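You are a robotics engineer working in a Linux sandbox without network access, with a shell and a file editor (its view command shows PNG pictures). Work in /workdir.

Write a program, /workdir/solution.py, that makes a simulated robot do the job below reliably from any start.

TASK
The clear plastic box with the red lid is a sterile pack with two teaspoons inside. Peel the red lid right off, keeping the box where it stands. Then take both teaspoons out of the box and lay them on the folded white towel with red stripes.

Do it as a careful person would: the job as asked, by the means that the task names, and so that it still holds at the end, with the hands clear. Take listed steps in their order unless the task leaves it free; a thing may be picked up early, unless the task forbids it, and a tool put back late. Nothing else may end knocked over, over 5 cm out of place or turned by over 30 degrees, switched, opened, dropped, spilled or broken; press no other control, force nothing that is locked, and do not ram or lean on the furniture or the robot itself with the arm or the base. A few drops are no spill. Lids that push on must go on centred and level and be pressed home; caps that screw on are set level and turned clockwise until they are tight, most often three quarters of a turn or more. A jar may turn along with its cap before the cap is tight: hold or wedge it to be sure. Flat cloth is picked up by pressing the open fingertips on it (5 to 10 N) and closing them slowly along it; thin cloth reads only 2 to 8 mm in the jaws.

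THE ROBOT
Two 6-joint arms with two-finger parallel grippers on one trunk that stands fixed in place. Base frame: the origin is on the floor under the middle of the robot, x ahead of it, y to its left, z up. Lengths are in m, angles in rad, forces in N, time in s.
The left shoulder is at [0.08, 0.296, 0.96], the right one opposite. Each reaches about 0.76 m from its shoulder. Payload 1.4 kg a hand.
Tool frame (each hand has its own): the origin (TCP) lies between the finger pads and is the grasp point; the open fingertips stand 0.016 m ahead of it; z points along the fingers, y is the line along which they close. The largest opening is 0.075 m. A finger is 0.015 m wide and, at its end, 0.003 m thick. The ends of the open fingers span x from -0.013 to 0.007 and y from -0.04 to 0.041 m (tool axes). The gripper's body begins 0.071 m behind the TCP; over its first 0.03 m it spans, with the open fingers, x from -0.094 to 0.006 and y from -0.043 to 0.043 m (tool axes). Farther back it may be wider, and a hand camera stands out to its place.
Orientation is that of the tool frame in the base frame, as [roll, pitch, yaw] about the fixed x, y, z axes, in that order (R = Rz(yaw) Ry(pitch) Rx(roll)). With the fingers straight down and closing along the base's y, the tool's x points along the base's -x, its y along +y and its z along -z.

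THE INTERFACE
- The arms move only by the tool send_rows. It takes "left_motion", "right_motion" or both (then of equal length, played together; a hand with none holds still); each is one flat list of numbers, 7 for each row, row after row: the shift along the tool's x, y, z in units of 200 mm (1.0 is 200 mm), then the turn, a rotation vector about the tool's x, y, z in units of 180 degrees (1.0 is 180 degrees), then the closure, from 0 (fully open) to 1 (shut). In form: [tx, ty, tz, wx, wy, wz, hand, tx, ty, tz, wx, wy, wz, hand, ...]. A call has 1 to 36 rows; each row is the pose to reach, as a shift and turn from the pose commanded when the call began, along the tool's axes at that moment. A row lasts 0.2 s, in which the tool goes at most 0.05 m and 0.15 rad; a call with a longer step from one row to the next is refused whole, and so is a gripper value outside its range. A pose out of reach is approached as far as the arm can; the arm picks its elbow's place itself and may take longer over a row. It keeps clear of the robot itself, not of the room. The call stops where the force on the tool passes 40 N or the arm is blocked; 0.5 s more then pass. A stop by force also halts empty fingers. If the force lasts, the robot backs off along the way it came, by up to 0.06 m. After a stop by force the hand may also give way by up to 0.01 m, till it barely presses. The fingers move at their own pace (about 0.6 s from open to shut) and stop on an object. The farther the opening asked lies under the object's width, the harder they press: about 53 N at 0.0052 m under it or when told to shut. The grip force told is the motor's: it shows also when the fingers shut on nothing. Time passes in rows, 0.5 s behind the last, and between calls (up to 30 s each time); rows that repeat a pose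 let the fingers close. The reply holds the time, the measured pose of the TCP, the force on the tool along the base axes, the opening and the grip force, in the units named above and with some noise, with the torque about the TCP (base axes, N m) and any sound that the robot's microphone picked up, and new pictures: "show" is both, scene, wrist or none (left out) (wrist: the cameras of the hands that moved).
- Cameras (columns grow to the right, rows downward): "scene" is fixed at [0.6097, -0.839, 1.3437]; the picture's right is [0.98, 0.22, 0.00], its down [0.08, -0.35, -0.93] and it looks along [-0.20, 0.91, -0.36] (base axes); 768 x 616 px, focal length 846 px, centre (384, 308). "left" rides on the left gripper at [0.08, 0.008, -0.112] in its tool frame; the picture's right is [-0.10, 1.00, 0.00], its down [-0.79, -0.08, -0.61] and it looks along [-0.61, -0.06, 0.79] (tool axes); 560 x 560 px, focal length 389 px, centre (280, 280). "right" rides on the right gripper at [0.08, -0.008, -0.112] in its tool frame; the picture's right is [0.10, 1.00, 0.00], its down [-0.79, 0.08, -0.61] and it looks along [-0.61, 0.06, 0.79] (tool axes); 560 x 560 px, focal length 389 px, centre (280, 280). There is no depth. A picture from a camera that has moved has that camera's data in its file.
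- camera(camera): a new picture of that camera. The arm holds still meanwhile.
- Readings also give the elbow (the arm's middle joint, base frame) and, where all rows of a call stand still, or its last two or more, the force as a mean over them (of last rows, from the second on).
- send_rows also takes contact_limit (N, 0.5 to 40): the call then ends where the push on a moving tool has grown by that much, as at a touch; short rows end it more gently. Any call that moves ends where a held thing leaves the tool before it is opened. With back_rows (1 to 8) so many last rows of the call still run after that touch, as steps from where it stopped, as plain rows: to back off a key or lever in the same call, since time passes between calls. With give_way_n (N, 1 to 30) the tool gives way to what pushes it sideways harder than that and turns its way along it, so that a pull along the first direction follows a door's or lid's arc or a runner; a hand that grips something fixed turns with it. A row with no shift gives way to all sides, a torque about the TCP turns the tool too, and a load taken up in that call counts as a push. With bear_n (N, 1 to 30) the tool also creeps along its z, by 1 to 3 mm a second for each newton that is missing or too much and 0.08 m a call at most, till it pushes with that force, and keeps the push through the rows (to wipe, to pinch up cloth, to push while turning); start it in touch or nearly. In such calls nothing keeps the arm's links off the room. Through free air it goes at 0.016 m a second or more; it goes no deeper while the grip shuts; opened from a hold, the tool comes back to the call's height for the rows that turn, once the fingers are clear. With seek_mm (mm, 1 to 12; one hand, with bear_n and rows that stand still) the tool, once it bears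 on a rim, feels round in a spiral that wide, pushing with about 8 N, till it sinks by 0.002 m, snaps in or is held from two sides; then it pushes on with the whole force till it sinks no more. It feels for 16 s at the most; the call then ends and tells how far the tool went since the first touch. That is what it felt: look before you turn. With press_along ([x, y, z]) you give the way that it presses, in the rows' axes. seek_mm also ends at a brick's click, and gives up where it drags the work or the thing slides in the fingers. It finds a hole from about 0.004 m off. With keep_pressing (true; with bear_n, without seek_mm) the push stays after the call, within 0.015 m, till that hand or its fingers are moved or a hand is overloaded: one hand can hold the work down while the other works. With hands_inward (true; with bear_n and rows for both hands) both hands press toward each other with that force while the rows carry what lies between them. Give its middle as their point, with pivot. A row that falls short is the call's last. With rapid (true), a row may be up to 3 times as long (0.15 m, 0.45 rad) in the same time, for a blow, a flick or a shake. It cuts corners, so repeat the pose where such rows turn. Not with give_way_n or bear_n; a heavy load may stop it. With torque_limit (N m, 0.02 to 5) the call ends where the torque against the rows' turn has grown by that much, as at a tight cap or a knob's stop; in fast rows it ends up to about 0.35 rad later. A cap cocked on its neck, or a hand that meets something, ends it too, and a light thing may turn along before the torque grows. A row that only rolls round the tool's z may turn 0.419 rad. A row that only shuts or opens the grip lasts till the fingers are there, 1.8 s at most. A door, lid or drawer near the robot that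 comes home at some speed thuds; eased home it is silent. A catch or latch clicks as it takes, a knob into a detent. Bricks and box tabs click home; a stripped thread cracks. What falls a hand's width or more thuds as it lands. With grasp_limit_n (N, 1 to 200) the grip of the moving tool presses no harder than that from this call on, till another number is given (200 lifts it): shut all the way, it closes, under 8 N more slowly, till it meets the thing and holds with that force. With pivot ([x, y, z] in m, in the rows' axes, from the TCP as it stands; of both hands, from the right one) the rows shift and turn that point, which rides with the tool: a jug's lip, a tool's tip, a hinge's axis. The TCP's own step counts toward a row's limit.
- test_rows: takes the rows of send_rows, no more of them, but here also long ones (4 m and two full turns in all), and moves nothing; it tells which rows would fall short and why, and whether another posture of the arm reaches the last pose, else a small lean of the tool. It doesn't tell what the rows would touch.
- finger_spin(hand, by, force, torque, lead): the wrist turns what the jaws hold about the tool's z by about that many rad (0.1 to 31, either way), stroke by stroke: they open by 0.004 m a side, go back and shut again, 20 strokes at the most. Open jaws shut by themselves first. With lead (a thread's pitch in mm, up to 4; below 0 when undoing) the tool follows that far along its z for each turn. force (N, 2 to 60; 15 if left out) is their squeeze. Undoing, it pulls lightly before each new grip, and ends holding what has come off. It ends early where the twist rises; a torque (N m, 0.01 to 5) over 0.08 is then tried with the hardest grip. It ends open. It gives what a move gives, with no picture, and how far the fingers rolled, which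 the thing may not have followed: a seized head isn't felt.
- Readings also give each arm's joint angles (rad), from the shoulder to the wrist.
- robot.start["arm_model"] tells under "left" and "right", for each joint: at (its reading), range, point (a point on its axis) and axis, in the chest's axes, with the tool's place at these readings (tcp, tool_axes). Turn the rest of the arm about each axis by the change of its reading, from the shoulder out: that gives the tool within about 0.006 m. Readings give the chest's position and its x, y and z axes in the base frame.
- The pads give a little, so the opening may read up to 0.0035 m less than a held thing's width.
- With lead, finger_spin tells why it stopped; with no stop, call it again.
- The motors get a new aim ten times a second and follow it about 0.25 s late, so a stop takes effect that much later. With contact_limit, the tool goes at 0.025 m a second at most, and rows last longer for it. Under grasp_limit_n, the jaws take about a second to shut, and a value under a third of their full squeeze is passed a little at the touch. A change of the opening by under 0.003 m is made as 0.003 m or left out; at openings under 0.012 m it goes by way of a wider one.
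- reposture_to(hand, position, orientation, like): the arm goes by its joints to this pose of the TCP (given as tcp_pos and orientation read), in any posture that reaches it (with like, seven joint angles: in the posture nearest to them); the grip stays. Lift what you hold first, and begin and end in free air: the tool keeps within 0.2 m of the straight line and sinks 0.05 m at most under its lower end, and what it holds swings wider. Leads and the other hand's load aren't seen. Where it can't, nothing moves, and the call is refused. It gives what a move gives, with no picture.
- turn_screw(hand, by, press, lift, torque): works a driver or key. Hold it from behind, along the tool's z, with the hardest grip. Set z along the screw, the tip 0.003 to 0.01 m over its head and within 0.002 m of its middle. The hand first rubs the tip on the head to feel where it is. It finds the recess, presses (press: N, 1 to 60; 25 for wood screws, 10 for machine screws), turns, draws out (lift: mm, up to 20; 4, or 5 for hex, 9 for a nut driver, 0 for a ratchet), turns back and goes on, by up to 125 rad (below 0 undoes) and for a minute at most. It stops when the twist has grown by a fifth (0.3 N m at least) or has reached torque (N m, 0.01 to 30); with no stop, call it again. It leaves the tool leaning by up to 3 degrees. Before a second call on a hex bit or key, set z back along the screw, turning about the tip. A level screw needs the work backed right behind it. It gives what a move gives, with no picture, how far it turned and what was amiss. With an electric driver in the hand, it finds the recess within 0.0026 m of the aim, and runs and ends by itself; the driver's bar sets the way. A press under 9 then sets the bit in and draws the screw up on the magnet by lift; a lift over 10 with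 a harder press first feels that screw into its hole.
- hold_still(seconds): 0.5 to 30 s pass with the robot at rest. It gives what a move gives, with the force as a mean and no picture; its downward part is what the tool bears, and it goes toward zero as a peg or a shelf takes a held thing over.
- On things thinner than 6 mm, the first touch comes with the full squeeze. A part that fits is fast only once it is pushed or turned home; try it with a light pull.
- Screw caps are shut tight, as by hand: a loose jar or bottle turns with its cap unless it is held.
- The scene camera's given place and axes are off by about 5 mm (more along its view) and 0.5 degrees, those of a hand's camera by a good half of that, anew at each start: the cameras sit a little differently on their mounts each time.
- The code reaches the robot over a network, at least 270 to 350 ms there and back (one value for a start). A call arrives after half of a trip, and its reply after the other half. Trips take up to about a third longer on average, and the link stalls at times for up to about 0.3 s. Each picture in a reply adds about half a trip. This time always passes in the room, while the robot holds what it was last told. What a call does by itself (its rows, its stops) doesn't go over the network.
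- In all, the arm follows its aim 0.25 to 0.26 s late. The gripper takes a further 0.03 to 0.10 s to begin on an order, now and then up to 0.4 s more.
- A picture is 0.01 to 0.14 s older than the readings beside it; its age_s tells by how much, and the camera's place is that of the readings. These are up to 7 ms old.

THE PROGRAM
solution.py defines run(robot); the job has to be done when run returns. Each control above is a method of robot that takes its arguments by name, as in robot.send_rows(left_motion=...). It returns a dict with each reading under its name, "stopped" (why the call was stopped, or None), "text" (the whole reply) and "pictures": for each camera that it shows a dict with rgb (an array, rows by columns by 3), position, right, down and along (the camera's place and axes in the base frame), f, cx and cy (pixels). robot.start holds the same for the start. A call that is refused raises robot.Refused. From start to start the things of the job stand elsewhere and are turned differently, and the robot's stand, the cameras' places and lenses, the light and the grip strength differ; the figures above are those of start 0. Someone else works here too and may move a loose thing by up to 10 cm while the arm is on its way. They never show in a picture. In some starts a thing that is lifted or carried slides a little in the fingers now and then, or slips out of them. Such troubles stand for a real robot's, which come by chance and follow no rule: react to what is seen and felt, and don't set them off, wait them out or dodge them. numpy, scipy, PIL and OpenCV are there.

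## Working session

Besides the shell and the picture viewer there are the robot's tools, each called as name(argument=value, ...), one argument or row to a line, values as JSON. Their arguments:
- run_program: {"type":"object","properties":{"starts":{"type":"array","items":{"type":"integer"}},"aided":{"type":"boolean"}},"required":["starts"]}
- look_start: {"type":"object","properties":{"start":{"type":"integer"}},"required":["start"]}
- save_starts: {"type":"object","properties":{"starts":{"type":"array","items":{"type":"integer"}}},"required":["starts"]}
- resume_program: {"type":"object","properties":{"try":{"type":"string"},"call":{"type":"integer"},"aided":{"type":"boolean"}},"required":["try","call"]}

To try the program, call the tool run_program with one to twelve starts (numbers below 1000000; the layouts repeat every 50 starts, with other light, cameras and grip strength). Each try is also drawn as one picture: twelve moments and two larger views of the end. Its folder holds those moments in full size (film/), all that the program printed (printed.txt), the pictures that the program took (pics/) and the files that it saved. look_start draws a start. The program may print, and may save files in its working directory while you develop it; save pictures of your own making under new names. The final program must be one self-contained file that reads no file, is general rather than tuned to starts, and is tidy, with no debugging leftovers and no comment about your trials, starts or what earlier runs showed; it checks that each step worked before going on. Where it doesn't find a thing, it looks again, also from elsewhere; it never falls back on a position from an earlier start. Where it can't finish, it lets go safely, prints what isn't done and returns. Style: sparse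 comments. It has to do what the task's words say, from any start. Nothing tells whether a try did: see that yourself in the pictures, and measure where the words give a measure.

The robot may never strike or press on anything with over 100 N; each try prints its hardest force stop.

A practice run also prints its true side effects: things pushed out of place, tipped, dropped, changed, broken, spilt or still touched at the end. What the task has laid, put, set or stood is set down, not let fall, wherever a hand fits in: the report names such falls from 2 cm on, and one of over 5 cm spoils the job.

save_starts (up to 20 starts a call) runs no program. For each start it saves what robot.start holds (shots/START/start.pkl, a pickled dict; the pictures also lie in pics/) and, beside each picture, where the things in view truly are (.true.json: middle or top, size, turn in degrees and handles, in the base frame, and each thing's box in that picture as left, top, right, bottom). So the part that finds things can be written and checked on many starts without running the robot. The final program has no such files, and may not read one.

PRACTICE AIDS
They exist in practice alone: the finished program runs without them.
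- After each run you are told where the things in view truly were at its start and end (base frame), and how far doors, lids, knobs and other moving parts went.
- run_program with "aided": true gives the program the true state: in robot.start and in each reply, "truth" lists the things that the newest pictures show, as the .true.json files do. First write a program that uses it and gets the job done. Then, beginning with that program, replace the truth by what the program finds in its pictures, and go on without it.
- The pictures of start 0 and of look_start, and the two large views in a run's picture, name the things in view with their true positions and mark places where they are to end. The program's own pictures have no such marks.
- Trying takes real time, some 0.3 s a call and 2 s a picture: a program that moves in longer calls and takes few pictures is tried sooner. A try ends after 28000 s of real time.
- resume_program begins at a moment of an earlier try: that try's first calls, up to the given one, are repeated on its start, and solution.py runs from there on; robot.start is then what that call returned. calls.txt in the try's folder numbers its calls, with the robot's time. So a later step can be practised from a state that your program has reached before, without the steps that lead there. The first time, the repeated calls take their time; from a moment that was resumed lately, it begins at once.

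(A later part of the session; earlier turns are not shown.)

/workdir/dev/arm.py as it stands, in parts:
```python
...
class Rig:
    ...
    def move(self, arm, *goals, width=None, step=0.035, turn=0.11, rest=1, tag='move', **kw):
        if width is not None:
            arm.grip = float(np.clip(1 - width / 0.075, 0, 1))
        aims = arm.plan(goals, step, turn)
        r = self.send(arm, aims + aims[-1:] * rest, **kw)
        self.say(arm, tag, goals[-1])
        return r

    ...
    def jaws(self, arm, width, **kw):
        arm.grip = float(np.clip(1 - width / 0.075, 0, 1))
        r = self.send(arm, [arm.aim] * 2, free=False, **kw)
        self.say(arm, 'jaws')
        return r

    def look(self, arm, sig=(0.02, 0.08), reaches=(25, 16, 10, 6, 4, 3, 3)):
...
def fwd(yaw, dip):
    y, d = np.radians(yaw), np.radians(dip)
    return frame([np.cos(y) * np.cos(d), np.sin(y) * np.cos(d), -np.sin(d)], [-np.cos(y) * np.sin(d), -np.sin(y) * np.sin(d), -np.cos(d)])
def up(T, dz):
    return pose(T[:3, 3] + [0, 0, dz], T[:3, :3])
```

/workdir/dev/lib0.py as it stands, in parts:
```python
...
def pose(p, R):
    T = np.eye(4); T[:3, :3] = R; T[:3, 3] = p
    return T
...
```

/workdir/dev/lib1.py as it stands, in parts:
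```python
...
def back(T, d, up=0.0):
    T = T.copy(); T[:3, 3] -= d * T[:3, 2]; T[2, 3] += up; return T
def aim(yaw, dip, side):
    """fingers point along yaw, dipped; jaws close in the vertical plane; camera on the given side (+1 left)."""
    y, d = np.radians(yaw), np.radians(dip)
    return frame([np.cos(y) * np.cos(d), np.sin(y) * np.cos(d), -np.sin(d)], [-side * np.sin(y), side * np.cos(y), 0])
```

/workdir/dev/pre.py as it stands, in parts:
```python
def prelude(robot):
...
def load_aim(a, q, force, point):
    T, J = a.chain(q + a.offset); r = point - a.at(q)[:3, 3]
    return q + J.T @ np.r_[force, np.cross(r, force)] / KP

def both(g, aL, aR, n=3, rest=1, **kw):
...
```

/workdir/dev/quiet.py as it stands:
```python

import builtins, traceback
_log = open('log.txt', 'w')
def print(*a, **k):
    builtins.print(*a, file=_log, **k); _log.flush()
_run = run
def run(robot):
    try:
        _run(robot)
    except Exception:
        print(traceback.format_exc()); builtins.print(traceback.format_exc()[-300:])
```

run_program(
  starts=[3,4,5,6,7,8,9,10],
  aided=true,
)

```text
start 3: the program ran to its end; ended at 47 s after 26 calls; force stops 0; side effects: food box is still touched; food box/cap is still touched; picture: runs/016_start3/film.png
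truly, at the start (base frame, m): food box middle [0.55, 0.13, 0.93], turned 0.0 degrees; teaspoon middle [0.55, 0.142, 0.912], turned 1.0 degrees; folded tea towel middle [0.472, -0.194, 0.908], turned -26.0 degrees; teaspoon middle [0.55, 0.118, 0.911], turned 1.0 degrees; lid middle [0.55, 0.13, 0.959], turned 0.0 degrees; teaspoon middle [0.562, 0.375, 0.719], turned 0.0 degrees; cutlery drawer middle [0.623, 0.406, 0.726], slid to 0.0 (shut 0.0, open 0.42); turner middle [0.67, 0.233, 0.718], turned 0.0 degrees; cutlery tray middle [0.64, 0.49, 0.733], turned -90.0 degrees; wooden spoon middle [0.67, 0.295, 0.716], turned 0.0 degrees; mug middle [0.72, 0.315, 0.947], turned -150.0 degrees; crockery cupboard door middle [0.427, -0.182, 0.475], turned to 0.0 degrees (shut 0.0, open 100.0)
truly, at the end (base frame, m): food box middle [0.554, 0.131, 0.934], turned 1.0 degrees; teaspoon middle [0.555, 0.142, 0.914], turned 2.0 degrees; folded tea towel middle [0.472, -0.194, 0.908], turned -26.0 degrees; teaspoon middle [0.555, 0.117, 0.915], turned 2.0 degrees; lid middle [0.553, 0.133, 0.963], turned 1.0 degrees; mug middle [0.73, 0.19, 0.947], turned 160.0 degrees; mug middle [0.72, 0.315, 0.947], turned -150.0 degrees; dish cloth middle [0.835, -0.035, 0.906], its own corners [[0.742, -0.178, 0.903], [0.748, -0.178, 0.909], [0.78, 0.122, 0.909], [0.777, 0.121, 0.903]], 52% lying open; side plate middle [0.77, 0.485, 0.91], turned -90.0 degrees
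truly, parts that move: cutlery drawer slides from 0 (shut) to 420 (open) mm: 0 at the start, 0 to 0 on the way, 0 at the end; crockery cupboard door turns from 0 (shut) to 100 (open) degrees: 0 at the start, 0 to 0 on the way, 0 at the end

start 4: the program ran to its end; ended at 48 s after 26 calls; force stops 0; side effects: food box was pushed out of place; food box/cap is still touched; picture: runs/016_start4/film.png
truly, at the start (base frame, m): food box middle [0.55, 0.13, 0.93], turned 0.0 degrees; teaspoon middle [0.55, 0.142, 0.912], turned 1.0 degrees; folded tea towel middle [0.514, -0.089, 0.908], turned 107.0 degrees; teaspoon middle [0.55, 0.118, 0.911], turned 1.0 degrees; lid middle [0.55, 0.13, 0.959], turned 0.0 degrees; cutlery drawer middle [0.623, 0.406, 0.726], slid to 0.0 (shut 0.0, open 0.42); turner middle [0.67, 0.233, 0.718], turned 0.0 degrees; cutlery tray middle [0.64, 0.49, 0.733], turned -90.0 degrees; wooden spoon middle [0.67, 0.295, 0.716], turned 0.0 degrees; mug middle [0.72, 0.315, 0.947], turned -150.0 degrees; spoon middle [0.607, 0.524, 0.721], turned 0.0 degrees; crockery cupboard door middle [0.427, -0.182, 0.475], turned to 0.0 degrees (shut 0.0, open 100.0)
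truly, at the end (base frame, m): food box middle [0.584, 0.118, 0.952], turned 8.0 degrees; teaspoon middle [0.583, 0.128, 0.931], turned 10.0 degrees; folded tea towel middle [0.514, -0.089, 0.908], turned 107.0 degrees; teaspoon middle [0.586, 0.104, 0.934], turned 9.0 degrees; lid middle [0.583, 0.122, 0.98], turned 8.0 degrees; mug middle [0.73, 0.19, 0.947], turned 160.0 degrees; mug middle [0.72, 0.315, 0.947], turned -150.0 degrees; dish cloth middle [0.835, -0.035, 0.906], its own corners [[0.742, -0.178, 0.903], [0.748, -0.178, 0.909], [0.78, 0.122, 0.909], [0.777, 0.121, 0.903]], 52% lying open; side plate middle [0.77, 0.485, 0.91], turned -90.0 degrees
truly, parts that move: cutlery drawer slides from 0 (shut) to 420 (open) mm: 0 at the start, 0 to 0 on the way, 0 at the end; crockery cupboard door turns from 0 (shut) to 100 (open) degrees: 0 at the start, 0 to 0 on the way, 0 at the end

start 5: the program ran to its end; ended at 47 s after 26 calls; force stops 0; side effects: food box is still touched; food box/cap is still touched; picture: runs/016_start5/film.png
truly, at the start (base frame, m): food box middle [0.5, 0.13, 0.93], turned 0.0 degrees; teaspoon middle [0.5, 0.142, 0.912], turned 1.0 degrees; folded tea towel middle [0.435, -0.205, 0.908], turned -4.0 degrees; teaspoon middle [0.5, 0.118, 0.911], turned 1.0 degrees; cutlery drawer middle [0.573, 0.406, 0.726], slid to 0.0 (shut 0.0, open 0.42); lid middle [0.5, 0.13, 0.959], turned 0.0 degrees; mug middle [0.68, 0.19, 0.947], turned 160.0 degrees
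truly, at the end (base frame, m): food box middle [0.512, 0.124, 0.937], turned 0.0 degrees; teaspoon middle [0.513, 0.135, 0.917], turned 0.0 degrees; folded tea towel middle [0.435, -0.205, 0.908], turned -4.0 degrees; teaspoon middle [0.513, 0.11, 0.919], turned 1.0 degrees; lid middle [0.511, 0.127, 0.968], turned 0.0 degrees; mug middle [0.68, 0.19, 0.947], turned 160.0 degrees; mug middle [0.67, 0.315, 0.947], turned -150.0 degrees; dish cloth middle [0.785, -0.035, 0.906], its own corners [[0.692, -0.178, 0.903], [0.698, -0.178, 0.909], [0.73, 0.122, 0.909], [0.727, 0.121, 0.903]], 52% lying open
truly, parts that move: cutlery drawer slides from 0 (shut) to 420 (open) mm: 0 at the start, 0 to 0 on the way, 0 at the end

start 6: the program ran to its end; ended at 49 s after 26 calls; force stops 0; side effects: food box was pushed out of place; food box/cap is still touched; picture: runs/016_start6/film.png
truly, at the start (base frame, m): food box middle [0.55, 0.13, 0.93], turned 0.0 degrees; teaspoon middle [0.55, 0.142, 0.912], turned 1.0 degrees; folded tea towel middle [0.468, -0.109, 0.908], turned 111.0 degrees; teaspoon middle [0.55, 0.118, 0.911], turned 1.0 degrees; lid middle [0.55, 0.13, 0.959], turned 0.0 degrees; cutlery drawer middle [0.623, 0.406, 0.726], slid to 0.0 (shut 0.0, open 0.42); turner middle [0.67, 0.233, 0.718], turned 0.0 degrees; cutlery tray middle [0.64, 0.49, 0.733], turned -90.0 degrees; wooden spoon middle [0.67, 0.295, 0.716], turned 0.0 degrees; mug middle [0.72, 0.315, 0.947], turned -150.0 degrees; crockery cupboard door middle [0.427, -0.182, 0.475], turned to 0.0 degrees (shut 0.0, open 100.0)
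truly, at the end (base frame, m): food box middle [0.57, 0.125, 0.962], turned 0.0 degrees; teaspoon middle [0.57, 0.135, 0.942], turned 1.0 degrees; folded tea towel middle [0.468, -0.109, 0.908], turned 111.0 degrees; teaspoon middle [0.57, 0.11, 0.945], turned 2.0 degrees; lid middle [0.569, 0.129, 0.991], turned 0.0 degrees; mug middle [0.73, 0.19, 0.947], turned 160.0 degrees; mug middle [0.72, 0.315, 0.947], turned -150.0 degrees; dish cloth middle [0.835, -0.035, 0.906], its own corners [[0.742, -0.178, 0.903], [0.748, -0.178, 0.909], [0.78, 0.122, 0.909], [0.777, 0.121, 0.903]], 52% lying open; side plate middle [0.77, 0.485, 0.91], turned -90.0 degrees
truly, parts that move: cutlery drawer slides from 0 (shut) to 420 (open) mm: 0 at the start, 0 to 0 on the way, 0 at the end; crockery cupboard door turns from 0 (shut) to 100 (open) degrees: 0 at the start, 0 to 0 on the way, 0 at the end

start 7: the program ran to its end; ended at 47 s after 25 calls; force stops 0; side effects: food box is still touched; food box/cap is still touched; picture: runs/016_start7/film.png
truly, at the start (base frame, m): food box middle [0.5, 0.08, 0.93], turned 0.0 degrees; teaspoon middle [0.5, 0.092, 0.912], turned 1.0 degrees; folded tea towel middle [0.444, -0.088, 0.908], turned 82.0 degrees; teaspoon middle [0.5, 0.068, 0.911], turned 1.0 degrees; lid middle [0.5, 0.08, 0.959], turned 0.0 degrees; cutlery drawer middle [0.573, 0.356, 0.726], slid to 0.0 (shut 0.0, open 0.42); mug middle [0.68, 0.14, 0.947], turned 160.0 degrees; crockery cupboard door middle [0.377, -0.232, 0.475], turned to 0.0 degrees (shut 0.0, open 100.0)
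truly, at the end (base frame, m): food box middle [0.502, 0.081, 0.931], turned 0.0 degrees; teaspoon middle [0.502, 0.094, 0.911], turned 1.0 degrees; folded tea towel middle [0.444, -0.088, 0.908], turned 82.0 degrees; teaspoon middle [0.502, 0.069, 0.912], turned 1.0 degrees; lid middle [0.502, 0.082, 0.962], turned 0.0 degrees; mug middle [0.68, 0.14, 0.947], turned 160.0 degrees; mug middle [0.67, 0.265, 0.947], turned -150.0 degrees; cutlery drawer middle [0.573, 0.356, 0.726], slid to 0.0 (shut 0.0, open 0.42); dish cloth middle [0.785, -0.085, 0.906], its own corners [[0.692, -0.228, 0.903], [0.698, -0.228, 0.909], [0.73, 0.072, 0.909], [0.727, 0.071, 0.903]], 52% lying open
truly, parts that move: cutlery drawer slides from 0 (shut) to 420 (open) mm: 0 at the start, 0 to 0 on the way, 0 at the end; crockery cupboard door turns from 0 (shut) to 100 (open) degrees: 0 at the start, 0 to 0 on the way, 0 at the end

start 8: the program ran to its end; ended at 48 s after 26 calls; force stops 0; side effects: food box was pushed out of place; food box/cap is still touched; picture: runs/016_start8/film.png
truly, at the start (base frame, m): food box middle [0.5, 0.13, 0.93], turned 0.0 degrees; teaspoon middle [0.5, 0.142, 0.912], turned 1.0 degrees; folded tea towel middle [0.454, -0.058, 0.908], turned -78.0 degrees; teaspoon middle [0.5, 0.118, 0.911], turned 1.0 degrees; lid middle [0.5, 0.13, 0.959], turned 0.0 degrees; cutlery drawer middle [0.573, 0.406, 0.726], slid to 0.0 (shut 0.0, open 0.42)
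truly, at the end (base frame, m): food box middle [0.521, 0.13, 0.957], turned 6.0 degrees; teaspoon middle [0.521, 0.139, 0.936], turned 6.0 degrees; folded tea towel middle [0.454, -0.058, 0.908], turned -78.0 degrees; teaspoon middle [0.523, 0.115, 0.94], turned 7.0 degrees; lid middle [0.52, 0.134, 0.986], turned 6.0 degrees; mug middle [0.68, 0.19, 0.947], turned 160.0 degrees; mug middle [0.67, 0.315, 0.947], turned -150.0 degrees; dish cloth middle [0.785, -0.035, 0.906], its own corners [[0.692, -0.178, 0.903], [0.698, -0.178, 0.909], [0.73, 0.122, 0.909], [0.727, 0.121, 0.903]], 52% lying open; side plate middle [0.72, 0.485, 0.91], turned -90.0 degrees
truly, parts that move: cutlery drawer slides from 0 (shut) to 420 (open) mm: 0 at the start, 0 to 0 on the way, 0 at the end

start 9: the program ran to its end; ended at 45 s after 25 calls; force stops 0; side effects: food box is still touched; food box/cap is still touched; picture: runs/016_start9/film.png
truly, at the start (base frame, m): food box middle [0.5, 0.18, 0.93], turned 0.0 degrees; teaspoon middle [0.5, 0.192, 0.912], turned 1.0 degrees; folded tea towel middle [0.462, -0.094, 0.908], turned 136.0 degrees; teaspoon middle [0.5, 0.168, 0.911], turned 1.0 degrees; lid middle [0.5, 0.18, 0.959], turned 0.0 degrees; cutlery drawer middle [0.573, 0.456, 0.726], slid to 0.0 (shut 0.0, open 0.42); mug middle [0.67, 0.365, 0.947], turned -150.0 degrees; mug middle [0.68, 0.24, 0.947], turned 160.0 degrees
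truly, at the end (base frame, m): food box middle [0.501, 0.179, 0.931], turned 2.0 degrees; teaspoon middle [0.501, 0.192, 0.912], turned 2.0 degrees; folded tea towel middle [0.462, -0.094, 0.908], turned 136.0 degrees; teaspoon middle [0.502, 0.166, 0.912], turned 3.0 degrees; lid middle [0.502, 0.181, 0.981], turned 2.0 degrees; mug middle [0.68, 0.24, 0.947], turned 160.0 degrees; mug middle [0.67, 0.365, 0.947], turned -150.0 degrees; cutlery drawer middle [0.573, 0.456, 0.726], slid to 0.0 (shut 0.0, open 0.42); dish cloth middle [0.785, 0.015, 0.906], its own corners [[0.692, -0.128, 0.903], [0.698, -0.128, 0.909], [0.73, 0.172, 0.909], [0.727, 0.171, 0.903]], 52% lying open; side plate middle [0.72, 0.535, 0.91], turned -90.0 degrees
truly, parts that move: cutlery drawer slides from 0 (shut) to 420 (open) mm: 0 at the start, 0 to 0 on the way, 0 at the end

start 10: the program ran to its end; ended at 49 s after 26 calls; force stops 0; side effects: food box is still touched; food box/cap is still touched; picture: runs/016_start10/film.png
truly, at the start (base frame, m): food box middle [0.55, 0.13, 0.93], turned 0.0 degrees; teaspoon middle [0.55, 0.142, 0.912], turned 1.0 degrees; folded tea towel middle [0.597, -0.061, 0.908], turned -2.0 degrees; teaspoon middle [0.55, 0.118, 0.911], turned 1.0 degrees; lid middle [0.55, 0.13, 0.959], turned 0.0 degrees; cutlery drawer middle [0.623, 0.406, 0.726], slid to 0.0 (shut 0.0, open 0.42); cutlery tray middle [0.64, 0.49, 0.733], turned -90.0 degrees; mug middle [0.72, 0.315, 0.947], turned -150.0 degrees; crockery cupboard door middle [0.427, -0.182, 0.475], turned to 0.0 degrees (shut 0.0, open 100.0)
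truly, at the end (base frame, m): food box middle [0.575, 0.131, 0.961], turned 2.0 degrees; teaspoon middle [0.575, 0.141, 0.941], turned 3.0 degrees; folded tea towel middle [0.597, -0.061, 0.908], turned -2.0 degrees; teaspoon middle [0.576, 0.116, 0.944], turned 4.0 degrees; lid middle [0.574, 0.134, 0.99], turned 2.0 degrees; mug middle [0.73, 0.19, 0.947], turned 160.0 degrees; mug middle [0.72, 0.315, 0.947], turned -150.0 degrees; dish cloth middle [0.835, -0.035, 0.906], its own corners [[0.742, -0.178, 0.903], [0.748, -0.178, 0.909], [0.78, 0.122, 0.909], [0.777, 0.121, 0.903]], 52% lying open; side plate middle [0.77, 0.485, 0.91], turned -90.0 degrees
truly, parts that move: cutlery drawer slides from 0 (shut) to 420 (open) mm: 0 at the start, 0 to 0 on the way, 0 at the end; crockery cupboard door turns from 0 (shut) to 100 (open) degrees: 0 at the start, 0 to 0 on the way, 0 at the end
```

```bash
cd /workdir; for s in 3 4 6 7 9; do echo == $s; grep -v "^     e\|joints allow\|^mount\|look q" runs/016_start$s/log.txt | sed -n '/move left p=\[ *-[5-8][0-9]\./,$p' | sed 's/teaspoon[^;]*; //g' | cut -c1-170; done
```

```text
== 3
[26.8] move left p=[-83.8  15.3   8.3] err=[ 2.2 -1.6  0.9] lead=[ 0.2  0.2 -0.1] F=[-2.3  0.3  2.2] w=0.0749 g=0.0 
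[28.8] move left p=[-71.8  12.3   9.6] err=[ 3.  -0.3  2.2] lead=[-0.6  0.1 -2.5] F=[-1.9  0.2  2.3] w=0.0749 g=0.1 
[30.6] move left p=[-65.5   8.3   7.3] err=[ 1.9 -1.4 -0.1] lead=[-0.6 -0.  -2.4] F=[-3.   0.9  1.8] w=0.0749 g=0.0 
[32.8] jaws left p=[-65.2   8.1   6.4] lead=[-0.9  0.2 -1.5] F=[-1.7  1.   0.2] w=0.0655 g=13.3 
      T: food box [0.55, 0.13, 0.93] y0 t0; lid [0.55, 0.13, 0.959] y0 t0
[34.4] jaws left p=[-65.2   8.    6.4] lead=[-0.9  0.3 -1.5] F=[-1.5  1.2  0.1] w=0.0648 g=56.7 
[35.8] move right p=[-53.1 -85.6  74.1] err=[-0.4  0.6  1.2] lead=[-0.9  0.8 -8.3] F=[ 1.  -0.8  3.4] w=0.0454 g=0.2 
[38.2] move right p=[-47.6 -57.6  64.3] err=[0.1 0.1 2.1] lead=[ 1.4  2.6 -3.2] F=[-4.4 -3.3  1.4] w=0.0454 g=0.0 
[39.9] jaws right p=[-44.5 -57.6  66.1] lead=[-1.6  2.6 -5.1] F=[-6.  -2.3  0.2] w=0.0176 g=58.0 
      T: food box [0.551, 0.131, 0.931] y1 t1; lid [0.552, 0.131, 0.96] y1 t1
[41.6] both left p=[-64.9   9.6   4.4] lead=[-19.3   8.1 -49.2] F=[-2.1  0.3  5.8] w=0.0641 g=50.2 
      T: food box [0.551, 0.131, 0.931] y1 t0; lid [0.551, 0.131, 0.96] y1 t0
[41.6] both right p=[-44.2 -57.9  66.8] lead=[ 0.2  1.7 14.4] F=[ 3.   0.3 -1.6] w=0.0176 g=58.1 
[43.5] both left p=[-65.6   9.4   3.7] lead=[-28.7  12.5 -68. ] F=[-1.1  0.   7.1] w=0.0637 g=49.2 
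      T: food box [0.552, 0.131, 0.931] y1 t1; lid [0.552, 0.131, 0.96] y1 t1
[43.5] both right p=[-43.9 -58.   68.4] lead=[-0.2  3.3 35.5] F=[ 2.9  1.2 -4.9] w=0.0176 g=57.8 
[46.4] both left p=[-64.4   9.8   5.8] lead=[0. 0. 0.] F=[ 0.3 -0.1 -0.3] w=0.0608 g=57.1 stopped in row 4 (left hand): the arm was blocked (hand on something outside); t
      T: food box [0.554, 0.131, 0.934] y1 t4; lid [0.553, 0.133, 0.963] y1 t4
[46.4] both right p=[-41.7 -57.6  70.6] lead=[0. 0. 0.] F=[0.5 0.1 0.3] w=0.0173 g=57.9 stopped in row 4 (left hand): the arm was blocked (hand on something outside); the
== 4
[27.4] move left p=[-86.   14.9   9.2] err=[-0.  -1.9  1.9] lead=[ 1.5 -1.7 -1. ] F=[-3.2  0.7  2.4] w=0.075 g=0.1 
[29.5] move left p=[-73.4  12.4   9.4] err=[ 1.5 -0.1  2. ] lead=[ 0.7  0.9 -4.3] F=[-2.8  0.6  1.2] w=0.075 g=0.0 
[31.4] move left p=[-67.    9.4   5.9] err=[ 0.4 -0.3 -1.5] lead=[ 0.9 -1.1 -1.1] F=[-1.5  2.1  0.9] w=0.075 g=0.1 
[34.0] jaws left p=[-66.9   9.    5.9] lead=[ 0.8 -0.7 -1.1] F=[-1.4  1.5  0.4] w=0.0633 g=9.5 
      T: food box [0.552, 0.129, 0.93] y1 t0; lid [0.553, 0.129, 0.96] y1 t0
[36.0] jaws left p=[-66.2   9.8   6.1] lead=[0. 0. 0.] F=[-0.2  0.3  0.1] w=0.0 g=39.9 stopped in row 2 (left hand): the held thing left the tool; the commanded pose is n
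      T: food box [0.585, 0.116, 0.93] y7 t0; lid [0.585, 0.116, 0.959] y7 t0
[37.4] move right p=[-50.7 -84.4  80.8] err=[1.8 2.1 7.9] lead=[  1.   -3.7 -10.9] F=[1.9 1.1 2.4] w=0.0454 g=0.1 
[39.9] move right p=[-47.7 -56.6  68.7] err=[-0.1  1.1  6.6] lead=[ 0.7  1.4 -4.1] F=[-7.5 -2.5  0.4] w=0.0454 g=0.0 
[41.5] jaws right p=[-46.4 -55.3  68.8] lead=[-0.5 -0.1 -4.3] F=[-7.4 -2.5 -0.7] w=0.0161 g=52.0 
      T: food box [0.586, 0.118, 0.933] y7 t3; lid [0.586, 0.119, 0.962] y7 t3
[43.4] both left p=[-98.6  36.4   3.3] lead=[-22.4   9.6 -54.6] F=[-0.3  0.2  6.5] w=0.0 g=40.3 
      T: food box [0.586, 0.117, 0.934] y7 t5; lid [0.586, 0.12, 0.963] y7 t5
[43.4] both right p=[-46.  -54.6  73.5] lead=[-1.3 -0.1 10.2] F=[ 8.2  2.  -0.8] w=0.0158 g=51.9 
[45.3] both left p=[-99.   36.5   2.1] lead=[-34.2  14.4 -74.9] F=[ 1.1 -0.2  7.5] w=0.0 g=40.4 
      T: food box [0.587, 0.118, 0.94] y7 t8; lid [0.586, 0.122, 0.969] y7 t8
[45.3] both right p=[-45.4 -53.9  80.4] lead=[-4.1 -0.4 25.5] F=[-0.3  0.2 -2.9] w=0.0156 g=52.3 
[47.7] both left p=[-96.   34.8  13.2] lead=[0. 0. 0.] F=[ 1.2  0.6 -0.2] w=0.0 g=40.2 stopped in row 4 (left hand): the arm was blocked (hand on something outside); the 
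      T: food box [0.584, 0.118, 0.952] y8 t7; lid [0.583, 0.122, 0.98] y8 t7
[47.7] both right p=[-47.4 -54.   91. ] lead=[0. 0. 0.] F=[-2.2 -0.2 -1.1] w=0.0156 g=51.5 stopped in row 4 (left hand): the arm was blocked (hand on something outside); 
== 6
[27.8] move left p=[-84.7  17.6   8.2] err=[1.3 0.7 0.8] lead=[ 1.3 -0.7 -0.9] F=[-2.4  0.2  2.4] w=0.075 g=0.0 
[29.9] move left p=[-73.1  11.1   9.2] err=[ 1.7 -1.5  1.8] lead=[ 0.1  0.4 -3.3] F=[-2.5  1.7  1.2] w=0.075 g=0.1 
[31.9] move left p=[-66.1   9.2   9.1] err=[ 1.3 -0.5  1.7] lead=[ 0.5  0.4 -4.2] F=[-2.6  0.3  3.6] w=0.075 g=0.1 
[34.4] jaws left p=[-66.3   9.2   8.2] lead=[ 0.7  0.4 -3.3] F=[-1.7  0.9  2.2] w=0.0633 g=10.6 
      T: food box [0.55, 0.13, 0.93] y0 t0; lid [0.55, 0.13, 0.959] y0 t0
[36.5] jaws left p=[-66.2   9.8   6.8] lead=[0. 0. 0.] F=[-0.6 -0.3  0.9] w=0.0 g=43.3 stopped in row 2 (left hand): the held thing left the tool; the commanded pose is n
      T: food box [0.571, 0.12, 0.93] y-1 t0; lid [0.571, 0.12, 0.959] y-1 t0
[37.9] move right p=[-46.5 -83.5  79.6] err=[6.3 2.7 6.6] lead=[-2.4  0.7 -3.5] F=[-5.3 -2.   1.1] w=0.0451 g=0.1 
[40.6] move right p=[-45.6 -56.5  68.2] err=[2.1 1.1 6.1] lead=[-0.8  1.5 -7.6] F=[-5.8 -2.6  0.6] w=0.0451 g=0.1 
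[42.4] jaws right p=[-44.5 -54.4  72.4] lead=[ -1.9  -0.7 -11.8] F=[-1.  -0.8  1. ] w=0.0162 g=59.6 
      T: food box [0.571, 0.122, 0.934] y-1 t6; lid [0.571, 0.125, 0.963] y-1 t6
[44.2] both left p=[-88.7  18.5   4.2] lead=[-20.4   8.8 -52.3] F=[ 2.6 -1.8  4.8] w=0.0 g=42.7 
      T: food box [0.572, 0.122, 0.935] y-1 t9; lid [0.572, 0.127, 0.964] y-1 t9
[44.2] both right p=[-44.  -53.1  75.8] lead=[-0.1 -0.  12.1] F=[ 0.1 -1.  -1.3] w=0.0157 g=59.4 
[46.2] both left p=[-88.8  18.6   3.4] lead=[-31.4  13.3 -72.1] F=[ 1.2 -0.9  7.4] w=0.0 g=43.1 
      T: food box [0.572, 0.123, 0.944] y-1 t8; lid [0.572, 0.127, 0.973] y-1 t8
[46.2] both right p=[-43.1 -52.5  84.5] lead=[-1.3  0.8 26.6] F=[ 0.1 -0.2 -4.4] w=0.0157 g=59.0 
[48.7] both left p=[-86.9  17.6   9.4] lead=[0. 0. 0.] F=[ 0.6 -0.6 -0.9] w=0.0 g=43.2 stopped in row 4 (left hand): the arm was blocked (hand on something outside); the 
      T: food box [0.57, 0.125, 0.962] y0 t8; lid [0.569, 0.129, 0.991] y0 t8
[48.7] both right p=[-44.8 -52.7 100.1] lead=[0. 0. 0.] F=[-0.7  0.1 -0.2] w=0.0157 g=58.8 stopped in row 4 (left hand): the arm was blocked (hand on something outside); 
== 7
[28.3] move left p=[-83.6  16.    8.4] err=[ 2.4 -0.8  1. ] lead=[ 0.2 -0.4 -0.1] F=[-2.2  0.3  3.5] w=0.0751 g=0.0 
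[30.5] move left p=[-71.9  11.9  10.1] err=[ 3.  -0.6  2.7] lead=[-0.7  0.1 -4. ] F=[-2.5  1.1  1.1] w=0.0751 g=0.1 
[32.5] move left p=[-65.1   9.9   5.8] err=[ 2.3  0.2 -1.6] lead=[-0.5 -0.9 -0.8] F=[-1.4  0.4 -1.1] w=0.0751 g=0.1 
[35.1] jaws left p=[-64.9   9.3   6.3] lead=[-0.7 -0.3 -1.3] F=[-1.6 -0.4  0.8] w=0.0663 g=13.4 
      T: food box [0.501, 0.081, 0.93] y-1 t0; lid [0.501, 0.081, 0.959] y-1 t0
[37.0] jaws left p=[-64.9   9.2   6.3] lead=[-0.7 -0.2 -1.4] F=[-2.2  0.3  2.6] w=0.0656 g=53.8 
[38.5] move right p=[-52.5 -85.8  68.3] err=[ 0.3  0.5 -4.6] lead=[-1.7  0.6  0.2] F=[ 3.8  1.  -0.6] w=0.0452 g=0.0 
      T: food box [0.501, 0.081, 0.93] y-1 t0; lid [0.501, 0.081, 0.959] y-1 t0
[40.8] move right p=[-46.9 -58.2  63.3] err=[ 0.8 -0.5  1.2] lead=[ 1.3  3.  -2.2] F=[-4.3 -1.6  1.4] w=0.0452 g=0.0 
      T: food box [0.501, 0.081, 0.93] y-1 t0; lid [0.501, 0.081, 0.959] y-1 t0
[42.6] jaws right p=[-46.6 -58.2  63.1] lead=[ 1.  3. -2.] F=[-4.6 -1.9  1.3] w=0.017 g=54.9 
      T: food box [0.501, 0.081, 0.93] y-1 t0; lid [0.501, 0.081, 0.959] y-1 t0
[44.5] both left p=[-66.2   8.    4.8] lead=[-17.6  11.3 -48. ] F=[-1.1  0.4  6.1] w=0.0653 g=53.0 
      T: food box [0.501, 0.081, 0.93] y0 t0; lid [0.501, 0.081, 0.959] y0 t0
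[44.5] both right p=[-45.9 -58.8  64.1] lead=[ 0.   2.  11.5] F=[-1.3 -0.1 -2.1] w=0.017 g=55.1 
[46.7] both left p=[-65.9   8.8   3.9] lead=[-26.9  16.7 -65.9] F=[-1.7 -0.3  7.5] w=0.0649 g=49.7 
     ['heard: pop']
      T: food box [0.502, 0.081, 0.931] y0 t0; lid [0.502, 0.082, 0.962] y0 t1
[46.7] both right p=[-45.1 -58.5  68.7] lead=[-0.4  3.5 25.4] F=[-0.4 -0.9 -4.7] w=0.0167 g=55.1 
     ['heard: pop']
== 9
[27.7] move left p=[-85.1  18.    8. ] err=[0.9 1.1 0.6] lead=[ 2.  -1.4  0.5] F=[-2.3  1.1  3.6] w=0.0751 g=0.1 
[29.7] move left p=[-73.1  12.1   7.7] err=[ 1.7 -0.4  0.3] lead=[ 0.3 -0.6 -1.4] F=[-0.9  1.5 -1.7] w=0.0751 g=0.1 
[31.6] move left p=[-67.6   9.7   7.3] err=[-0.2 -0.  -0.1] lead=[ 2.8 -1.3  1.1] F=[-3.5  1.7  3.1] w=0.0751 g=0.0 
[33.6] jaws left p=[-66.7   9.7   7.5] lead=[ 1.9 -1.3  0.9] F=[-1.7  0.6  1.5] w=0.0687 g=12.3 
      T: food box [0.5, 0.179, 0.93] y1 t0; lid [0.5, 0.179, 0.959] y1 t0
[35.2] jaws left p=[-66.5   9.7   7.5] lead=[ 1.7 -1.3  0.9] F=[-2.5  0.9  2.2] w=0.0679 g=53.8 
[36.6] move right p=[-51.2 -86.2  76.9] err=[1.5 0.1 4. ] lead=[ 0.2  2.7 -4.7] F=[-3.  -1.3 -0.1] w=0.0452 g=0.1 
[39.1] move right p=[-47.2 -58.3  64.1] err=[ 0.5 -0.6  2. ] lead=[ 0.2  3.  -4.3] F=[-4.7 -3.2  1.3] w=0.0452 g=0.0 
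[40.8] jaws right p=[-45.7 -57.7  63.4] lead=[-1.3  2.3 -3.6] F=[-4.9 -3.2  0.3] w=0.0165 g=55.1 
      T: food box [0.5, 0.179, 0.931] y1 t0; lid [0.5, 0.179, 0.96] y1 t0
[42.6] both left p=[-66.5  12.4   5.4] lead=[-18.6   4.9 -43. ] F=[-1.1  0.9  6.9] w=0.0676 g=51.4 
      T: food box [0.501, 0.179, 0.931] y1 t0; lid [0.501, 0.179, 0.96] y1 t0
[42.6] both right p=[-44.9 -58.6  64.1] lead=[ 0.2  2.8 15.2] F=[-0.9 -1.2 -2.8] w=0.0165 g=55.0 
[44.6] both left p=[-67.1  12.6   4.4] lead=[-27.7   7.4 -59.2] F=[-0.6 -0.1  6.9] w=0.0667 g=48.2 
     ['heard: pop']
      T: food box [0.501, 0.179, 0.931] y2 t1; lid [0.501, 0.18, 0.97] y2 t1
[44.6] both right p=[-44.8 -57.4  73.7] lead=[ 0.7  3.9 29.7] F=[ 4.4  2.5 -5.6] w=0.0165 g=54.9 
     ['heard: pop']
```

```bash
cd /workdir; ls runs; for i in 2 3 4 5 6; do echo "=== e$i"; cut -c1-170 dev/e$i.py | head -32; done
```

```text
003_start0
004_start1
005_start0
005_start1
005_start2
006_start0
006_start1
006_start2
007_start0
008_start0
009_start0
010_start0
011_start0
012_start0
013_start0
014_start0
015_start0
016_start10
016_start3
016_start4
016_start5
016_start6
016_start7
016_start8
016_start9
=== e2

def run(robot):
    b = Dev(robot); b.mounts()
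    c = b.truth('lid')[0]['centre']; b.B = pose([c[0], c[1], 0.9], np.eye(3))
    b.shift('right', [0, 0, 0.14])
    R = aim(75, 15, 1)
    tip = np.array([-0.02, -0.0425, 0.058])
    G = pose(tip - 0.016 * R[:, 2], R)
    b.at('right', back(G, 0.10, 0.06), grip=0.4, show='both'); b.look('right')
    b.at('right', back(G, 0.05, 0.02), show='both'); b.look('right')
    b.at('right', back(G, 0.02, 0.0), show='both'); b.look('right')
    b.at('right', back(G, 0.02, 0.0), show='both'); b.look('right')
    b.at('right', G, step=0.01, show='both'); b.look('right')
    b.jaw('right', 0, show='both')
    b.shift('right', [0, 0, 0.015], step=0.005, show='both')
    b.shift('right', [0, 0, 0.015], step=0.005, show='both')
    b.shift('right', [0, 0, 0.015], step=0.005, show='both')
=== e3

import pickle
def run(robot):
    b = Dev(robot)
    log = []
    rng = np.random.default_rng(1)
    for h, p, R in [('left', [0.42, 0.2, 1.08], frame([0.6, -0.1, -0.8], [-1, 0, 0])), ('right', [0.45, -0.1, 1.06], aim(70, 15, 1))]:
        b.shift(h, [0, 0, 0.14])
        C = pose(p, R)
        r = robot.reposture_to(hand=h, position=list(p), orientation=list(Rot.from_matrix(R).as_euler('xyz')))
        print(r['text'])
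        keep = lambda r: {k: v for k, v in r.items() if k != 'pictures'}
        log.append((h, C, keep(r)))
        for i in range(40):
            sc = [1, 0.3, 0.1, 0.3][i % 4]
            if i % 4 == 0:
                N = pose(p + rng.uniform(-0.03, 0.03, 3), R @ Rot.from_rotvec(rng.uniform(-0.12, 0.12, 3)).as_matrix())
            else:
                N = pose(C[:3, 3] + sc * rng.uniform(-0.03, 0.03, 3), C[:3, :3] @ Rot.from_rotvec(sc * rng.uniform(-0.12, 0.12, 3)).as_matrix())
            D = np.linalg.inv(C) @ N
            row = np.r_[D[:3, 3] / 0.2, Rot.from_matrix(D[:3, :3]).as_rotvec() / np.pi]
            rows = [list(row * k / 4) + [0] for k in (1, 2, 3, 4, 4, 4, 4)]
            r = robot.send_rows(**{h + '_motion': [float(v) for x in rows for v in x]})
            C = N; log.append((h, C, keep(r)))
        r = robot.hold_still(seconds=2); log.append((h, C, keep(r)))
        print(r['text'])
    pickle.dump((robot.start['arm_model'], log), open('log.pkl', 'wb'))
=== e4

import pickle
def run(robot):
    g = Rig(robot); L, R = g.left, g.right
    c = [t for t in robot.start['truth'] if t['name'] == 'lid'][0]['centre']; B = g.B = pose([c[0], c[1], 0.9], np.eye(3))
    log = []
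    for a in (L, R): g.move(a, up(a.at(), 0.13))
    home = L.at()
    for a, views in [(L, [((-0.13, 0.03, 0.15), fwd(-15, 55)), ((-0.10, 0, 0.14), fwd(0, 55)), ((-0.05, 0, 0.12), fwd(0, 55)), ((-0.02, 0, 0.10), fwd(0, 55)), ((-0.04, 0,
                          ((-0.11, 0, 0.12), fwd(0, 40)), ((-0.12, 0, 0.12), fwd(0, 25)), ((-0.12, 0, 0.09), fwd(0, 25)), ((-0.14, 0.0, 0.09), fwd(0, 10)), ((-0.12, 0, 0.
                          ((-0.12, 0.05, 0.15), fwd(-30, 40)), ((-0.08, 0.06, 0.14), fwd(-50, 50)), ((-0.1, -0.04, 0.14), fwd(10, 45)), ((-0.13, 0.03, 0.15), fwd(-15, 55)
                     (R, [((-0.12, -0.12, 0.16), fwd(45, 45)), ((-0.08, -0.09, 0.13), fwd(45, 40)), ((-0.08, -0.14, 0.16), aim(60, 25, 1)), ((-0.07, -0.12, 0.12), aim(75,
                          ((-0.05, -0.09, 0.08), aim(75, 15, 1)), ((-0.05, -0.08, 0.065), aim(75, 15, 1)), ((-0.05, -0.08, 0.065), aim(90, 15, 1)), ((-0.05, -0.09, 0.09),
        for i, (p, Rm) in enumerate(views):
            g.move(a, B @ pose(p, Rm), show='wrist', width=0.075 if a is L or i < 3 else 0.04)
            pic = g.last['pictures'][a.name]
            if i == 0:
                a.mount, sc, e = fit_mount(a.name, pic); print('mount', a.mount[:3, 3], sc, e, fit_mount(a.name, robot.start['pictures'][a.name])[0][:3, 3])
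            res = g.look(a)
            log.append((a.name, a.q.copy(), a.mount, res, np.array(g.last[a.name + '_wrist_force'])))
        if a is L: g.move(L, home)
    pickle.dump(({k: v for k, v in robot.start.items() if k != 'pictures'}, B, log), open('log.pkl', 'wb'))
    print('\n' * 3 + '.' * 2000)
=== e5

def run(robot):
    g = Rig(robot); L, R = g.left, g.right
    c = [t for t in robot.start['truth'] if t['name'] == 'lid'][0]['centre']; B = g.B = pose([c[0], c[1], 0.9], np.eye(3))
    for a in (L, R): g.move(a, up(a.at(), 0.13))
    for a, views in [(R, [((-0.12, -0.12, 0.16), fwd(45, 45)), ((-0.07, -0.12, 0.12), aim(75, 25, 1)), ((-0.05, -0.10, 0.09), aim(80, 15, 1))]),
                     (L, [((-0.13, 0.03, 0.15), fwd(-15, 55)), ((-0.11, 0, 0.12), fwd(0, 40)), ((-0.12, 0, 0.12), fwd(0, 25))])]:
        best = 0
        for i, (p, Rm) in enumerate(views):
            g.move(a, B @ pose(p, Rm), show='wrist', width=0.075)
            pic = g.last['pictures'][a.name]
            M, sc, e = fit_mount(a.name, pic); print('mount', M[:3, 3], sc, e)
            if sc > best: best = sc; a.mount = M
            g.look(a)
        if a is R: g.move(R, B @ pose((-0.075, -0.12, 0.075), aim(90, 15, 1)), width=0.03)
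    g.move(L, B @ pose((-0.125, 0, 0.04), fwd(0, 10)))
    g.move(L, B @ pose((-0.11, 0, 0.016), fwd(0, 5)), step=0.01)
    robot.camera(camera='right')
    for k in range(7):
        g.push(L, (0, 0, -0.003), n=2)
    robot.camera(camera='right')
    g.move(L, up(L.at(), 0.003), step=0.001)
    z = L.at()[2, 3] - 0.9
    for x in (-0.09, -0.075, -0.067):
        g.move(L, B @ pose((x, 0, z), fwd(0, 5)), step=0.005)
        robot.camera(camera='right')
    g.jaws(L, 0.0, grasp_limit_n=25)
    robot.camera(camera='right')
    g.move(R, B @ pose((-0.04, -0.09, 0.07), aim(80, 15, 1)), width=0.045, show='wrist')
    g.look(R, sig=(0.004, 0.02), reaches=(8, 5, 3, 3))
    Rm = aim(80, 15, 1); G = pose(np.array([-0.035, -0.0425, 0.058]) - 0.016 * Rm[:, 2], Rm)
    g.move(R, B @ back(G, 0.015), B @ G, step=0.006, show='wrist')
=== e6

def run(robot):
    g, L, R, B = prelude(robot)
    g.move(L, B @ pose((-0.125, 0, 0.04), fwd(0, 10)))
    g.move(L, B @ pose((-0.11, 0, 0.016), fwd(0, 5)), step=0.01)
    out = []
    x = -0.095
    for w in (0.02, 0.036, 0.046, 0.052, 0.058, 0.063, 0.068, 0.072, 0.075):
        B = tru(g, 'food box'); B0 = B.copy()
        g.move(L, B @ pose((x - 0.004, 0, 0.007), fwd(0, 4)), step=0.005, width=w, rest=3)
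        for k in range(12):
            x += 0.003
            g.move(L, B0 @ pose((x, 0, 0.007), fwd(0, 4)), step=0.002)
            B = tru(g, 'food box')
            if B[0, 3] - B0[0, 3] > 0.0015: break
        T = np.linalg.inv(B) @ L.at(); x = T[0, 3]
        robot.camera(camera='right')
        out.append(f'w={L.width} tip={T[:3,3]+0.016*T[:3,2]} z={T[:3,2]}')
    print('\n'.join(out))
```

```bash
cd /workdir; cat > dev/e9.py <<'E'

def run(robot):
    g, L, R, B = prelude(robot)
    Rm = aim(80, 15, 1); G = pose(np.array([-0.045, -0.0425, 0.058]) - 0.016 * Rm[:, 2], Rm)
    Rl = fwd(-15, 58); tip = np.array([0.0, 0.0, 0.068]); H = pose(tip - 0.016 * Rl[:, 2], Rl)
    g.move(L, B @ up(back(H, 0.05), 0.04), B @ up(H, 0.02), width=0.0)
    g.move(R, B @ back(G, 0.03, 0.003), width=0.045, show='wrist')
    g.look(R, sig=(0.004, 0.02), reaches=(8, 5, 3, 3))
    g.move(L, B @ up(H, -0.002), step=0.005)
    g.move(R, B @ back(G, 0.015), B @ G, step=0.006, show='wrist')
    g.jaws(R, 0.0, show='wrist')
    qL, qR, P = L.q.copy(), R.q.copy(), (B @ [-0.045, -0.04, 0.055, 1])[:3]
    PL = (B @ np.r_[tip, 1])[:3]
    for fl, fr in ((8, 0), (14, 2), (20, 4), (24, 6), (24, 8), (24, 10), (24, 12)):
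        r = both(g, load_aim(L, qL, np.array([0.3 * fl, -0.08 * fl, -fl]), PL), load_aim(R, qR, np.array([0, 0, fr]), P), show='wrist')
        if 'pop' in r['text'] or r['stopped']: break
E
cat dev/e9.py dev/quiet.py > dev/e8.py; ./mk.sh e8.py vis0.py lib1.py arm.py pre.py
```

```text
(no output)
```

run_program(
  starts=[7],
  aided=true,
)

```text
start 7: the program ran to its end; ended at 48 s after 21 calls; force stops 0; side effects: food box is still touched; food box/cap is still touched; picture: runs/017_start7/film.png
truly, at the start (base frame, m): food box middle [0.5, 0.08, 0.93], turned 0.0 degrees; teaspoon middle [0.5, 0.092, 0.912], turned 1.0 degrees; folded tea towel middle [0.444, -0.088, 0.908], turned 82.0 degrees; teaspoon middle [0.5, 0.068, 0.911], turned 1.0 degrees; lid middle [0.5, 0.08, 0.959], turned 0.0 degrees; cutlery drawer middle [0.573, 0.356, 0.726], slid to 0.0 (shut 0.0, open 0.42); mug middle [0.68, 0.14, 0.947], turned 160.0 degrees; crockery cupboard door middle [0.377, -0.232, 0.475], turned to 0.0 degrees (shut 0.0, open 100.0)
truly, at the end (base frame, m): food box middle [0.504, 0.079, 0.932], turned 0.0 degrees; teaspoon middle [0.504, 0.09, 0.912], turned 0.0 degrees; folded tea towel middle [0.444, -0.088, 0.908], turned 82.0 degrees; teaspoon middle [0.504, 0.065, 0.914], turned 0.0 degrees; lid middle [0.504, 0.081, 0.961], turned 0.0 degrees; mug middle [0.68, 0.14, 0.947], turned 160.0 degrees; mug middle [0.67, 0.265, 0.947], turned -150.0 degrees; dish cloth middle [0.785, -0.085, 0.906], its own corners [[0.692, -0.228, 0.903], [0.698, -0.228, 0.909], [0.73, 0.072, 0.909], [0.727, 0.071, 0.903]], 52% lying open
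truly, parts that move: cutlery drawer slides from 0 (shut) to 420 (open) mm: 0 at the start, 0 to 0 on the way, 0 at the end; crockery cupboard door turns from 0 (shut) to 100 (open) degrees: 0 at the start, 0 to 0 on the way, 0 at the end
```

```bash
cd /workdir; cat > lg.sh <<'E'
#!/bin/bash
grep -v "^     e\|joints allow" $1/log.txt | sed 's/teaspoon[^;]*; //g' | tail -${2:-30} | cut -c1-${3:-190}
E
chmod +x lg.sh; ./lg.sh runs/017_start7 32
```

```text
    look q=0.81 m=0.12 change=[-0.3  1.3 -1.1] [ 0.1 -0.1  0.3] offset=[ 1.2 -1.   0.1 -1.8  2.1 -1.1] [-8.5 -1.5 -2.7]
[21.6] move left p=[-120.4    0.3  119.9] err=[-0.4  0.3 -0.1] lead=[-1.   0.7  1.2] F=[ 2.5 -1.   1.4] w=0.0751 g=0.0 
mount [6.0389 0.595  4.2546] 0.5183237 8446.578585389043
    look q=0.71 m=0.13 change=[ 0.  -0.9 -0.5] [ 0.5 -0.   0.1] offset=[ 1.3 -0.8  0.1 -1.7  2.5 -1.4] [-8.4 -2.9 -2.7]
[24.6] move left p=[ -8.9   3.4 100.7] err=[-0.7  1.2 -0.9] lead=[ 1.4 -0.4 -5.9] F=[-1.5  0.   0.7] w=0.0 g=38.0 
[26.1] move right p=[-52.2 -85.7  73. ] err=[0.5 0.6 0.1] lead=[-1.9  0.5 -6.4] F=[ 1.3 -0.3  1.6] w=0.0452 g=0.1 
    look q=0.76 m=0.17 change=[-0.6  0.8 -0.6] [ 0.2 -0.1 -0.3] offset=[ 0.1  0.2 -0.1  1.9  3.  -0.1] [-0.1  1.8  2.6]
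[28.6] move left p=[-8.9  2.1 82. ] err=[-0.7 -0.1  2.4] lead=[-0.1 -0.6 -0.6] F=[ 5.3 -2.3  3.6] w=0.0 g=38.2 
[30.9] move right p=[-46.7 -57.8  64.2] err=[ 1.  -0.1  2.1] lead=[ 1.2  2.6 -2.9] F=[-5.4 -2.8  1.1] w=0.0452 g=0.1 
[32.7] jaws right p=[-45.3 -57.5  65. ] lead=[-0.2  2.3 -3.6] F=[-3.7 -2.4  1.4] w=0.0177 g=55.2 
      T: food box [0.5, 0.08, 0.931] y0 t1; lid [0.5, 0.081, 0.96] y0 t1
[34.6] both left p=[-8.2  3.8 80.9] lead=[ -8.9   4.5 -31.7] F=[-1.7  0.2  6.9] w=0.0 g=38.6 
      T: food box [0.5, 0.08, 0.931] y0 t1; lid [0.5, 0.081, 0.96] y0 t1
[34.6] both right p=[-45.  -57.9  65.2] lead=[-0.3  0.4 -0.2] F=[-0.5 -1.1 -0.8] w=0.0177 g=54.8 
[36.7] both left p=[-7.8  4.8 79.8] lead=[-17.2   8.5 -54.4] F=[-3.9  1.4 11.7] w=0.0 g=38.9 
      T: food box [0.5, 0.08, 0.931] y0 t1; lid [0.501, 0.081, 0.96] y0 t1
[36.7] both right p=[-44.5 -58.1  65.8] lead=[-0.2  1.9 11.3] F=[ 1.6  0.  -2. ] w=0.0177 g=55.3 
[38.8] both left p=[-7.4  4.8 78.9] lead=[-26.7  14.1 -76.3] F=[-6.6  1.6 17.8] w=0.0 g=38.4 
      T: food box [0.501, 0.08, 0.931] y0 t1; lid [0.501, 0.08, 0.96] y0 t1
[38.8] both right p=[-44.3 -57.7  66.5] lead=[-0.2  2.6 22.7] F=[ 0.4 -0.4 -4.6] w=0.0177 g=54.8 
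[41.0] both left p=[-6.9  4.9 76.4] lead=[-33.8  18.1 -88.4] F=[-6.3  2.6 21.6] w=0.0 g=38.3 
      T: food box [0.501, 0.08, 0.931] y0 t1; lid [0.501, 0.08, 0.96] y0 t1
[41.0] both right p=[-43.5 -58.1  67. ] lead=[-1.1  4.  34.3] F=[ 0.2  0.  -5.7] w=0.0177 g=55.3 
[43.0] both left p=[-6.4  4.6 76.6] lead=[-34.3  18.3 -88.7] F=[-6.7  2.2 20.8] w=0.0 g=38.7 
      T: food box [0.502, 0.08, 0.931] y0 t1; lid [0.502, 0.08, 0.96] y0 t1
[43.0] both right p=[-43.2 -58.1  67.9] lead=[-1.9  4.7 45.3] F=[-0.7  0.4 -8.9] w=0.0177 g=55.3 
[45.1] both left p=[-5.8  4.4 76.7] lead=[-34.9  18.5 -88.8] F=[-7.   1.4 21. ] w=0.0 g=38.4 
      T: food box [0.503, 0.079, 0.931] y0 t1; lid [0.503, 0.08, 0.96] y0 t1
[45.1] both right p=[-42.5 -58.3  68.7] lead=[-3.6  5.4 56.4] F=[  1.6  -0.5 -10. ] w=0.0177 g=54.6 
[47.2] both left p=[-4.9  5.  77.7] lead=[-35.9  17.9 -89.8] F=[-5.2  2.1 22.3] w=0.0 g=38.5 
      T: food box [0.504, 0.079, 0.932] y0 t3; lid [0.504, 0.081, 0.961] y0 t3
[47.2] both right p=[-41.2 -57.6  72.2] lead=[-6.2  5.1 64.7] F=[  1.    0.1 -11.9] w=0.0173 g=54.8 
```

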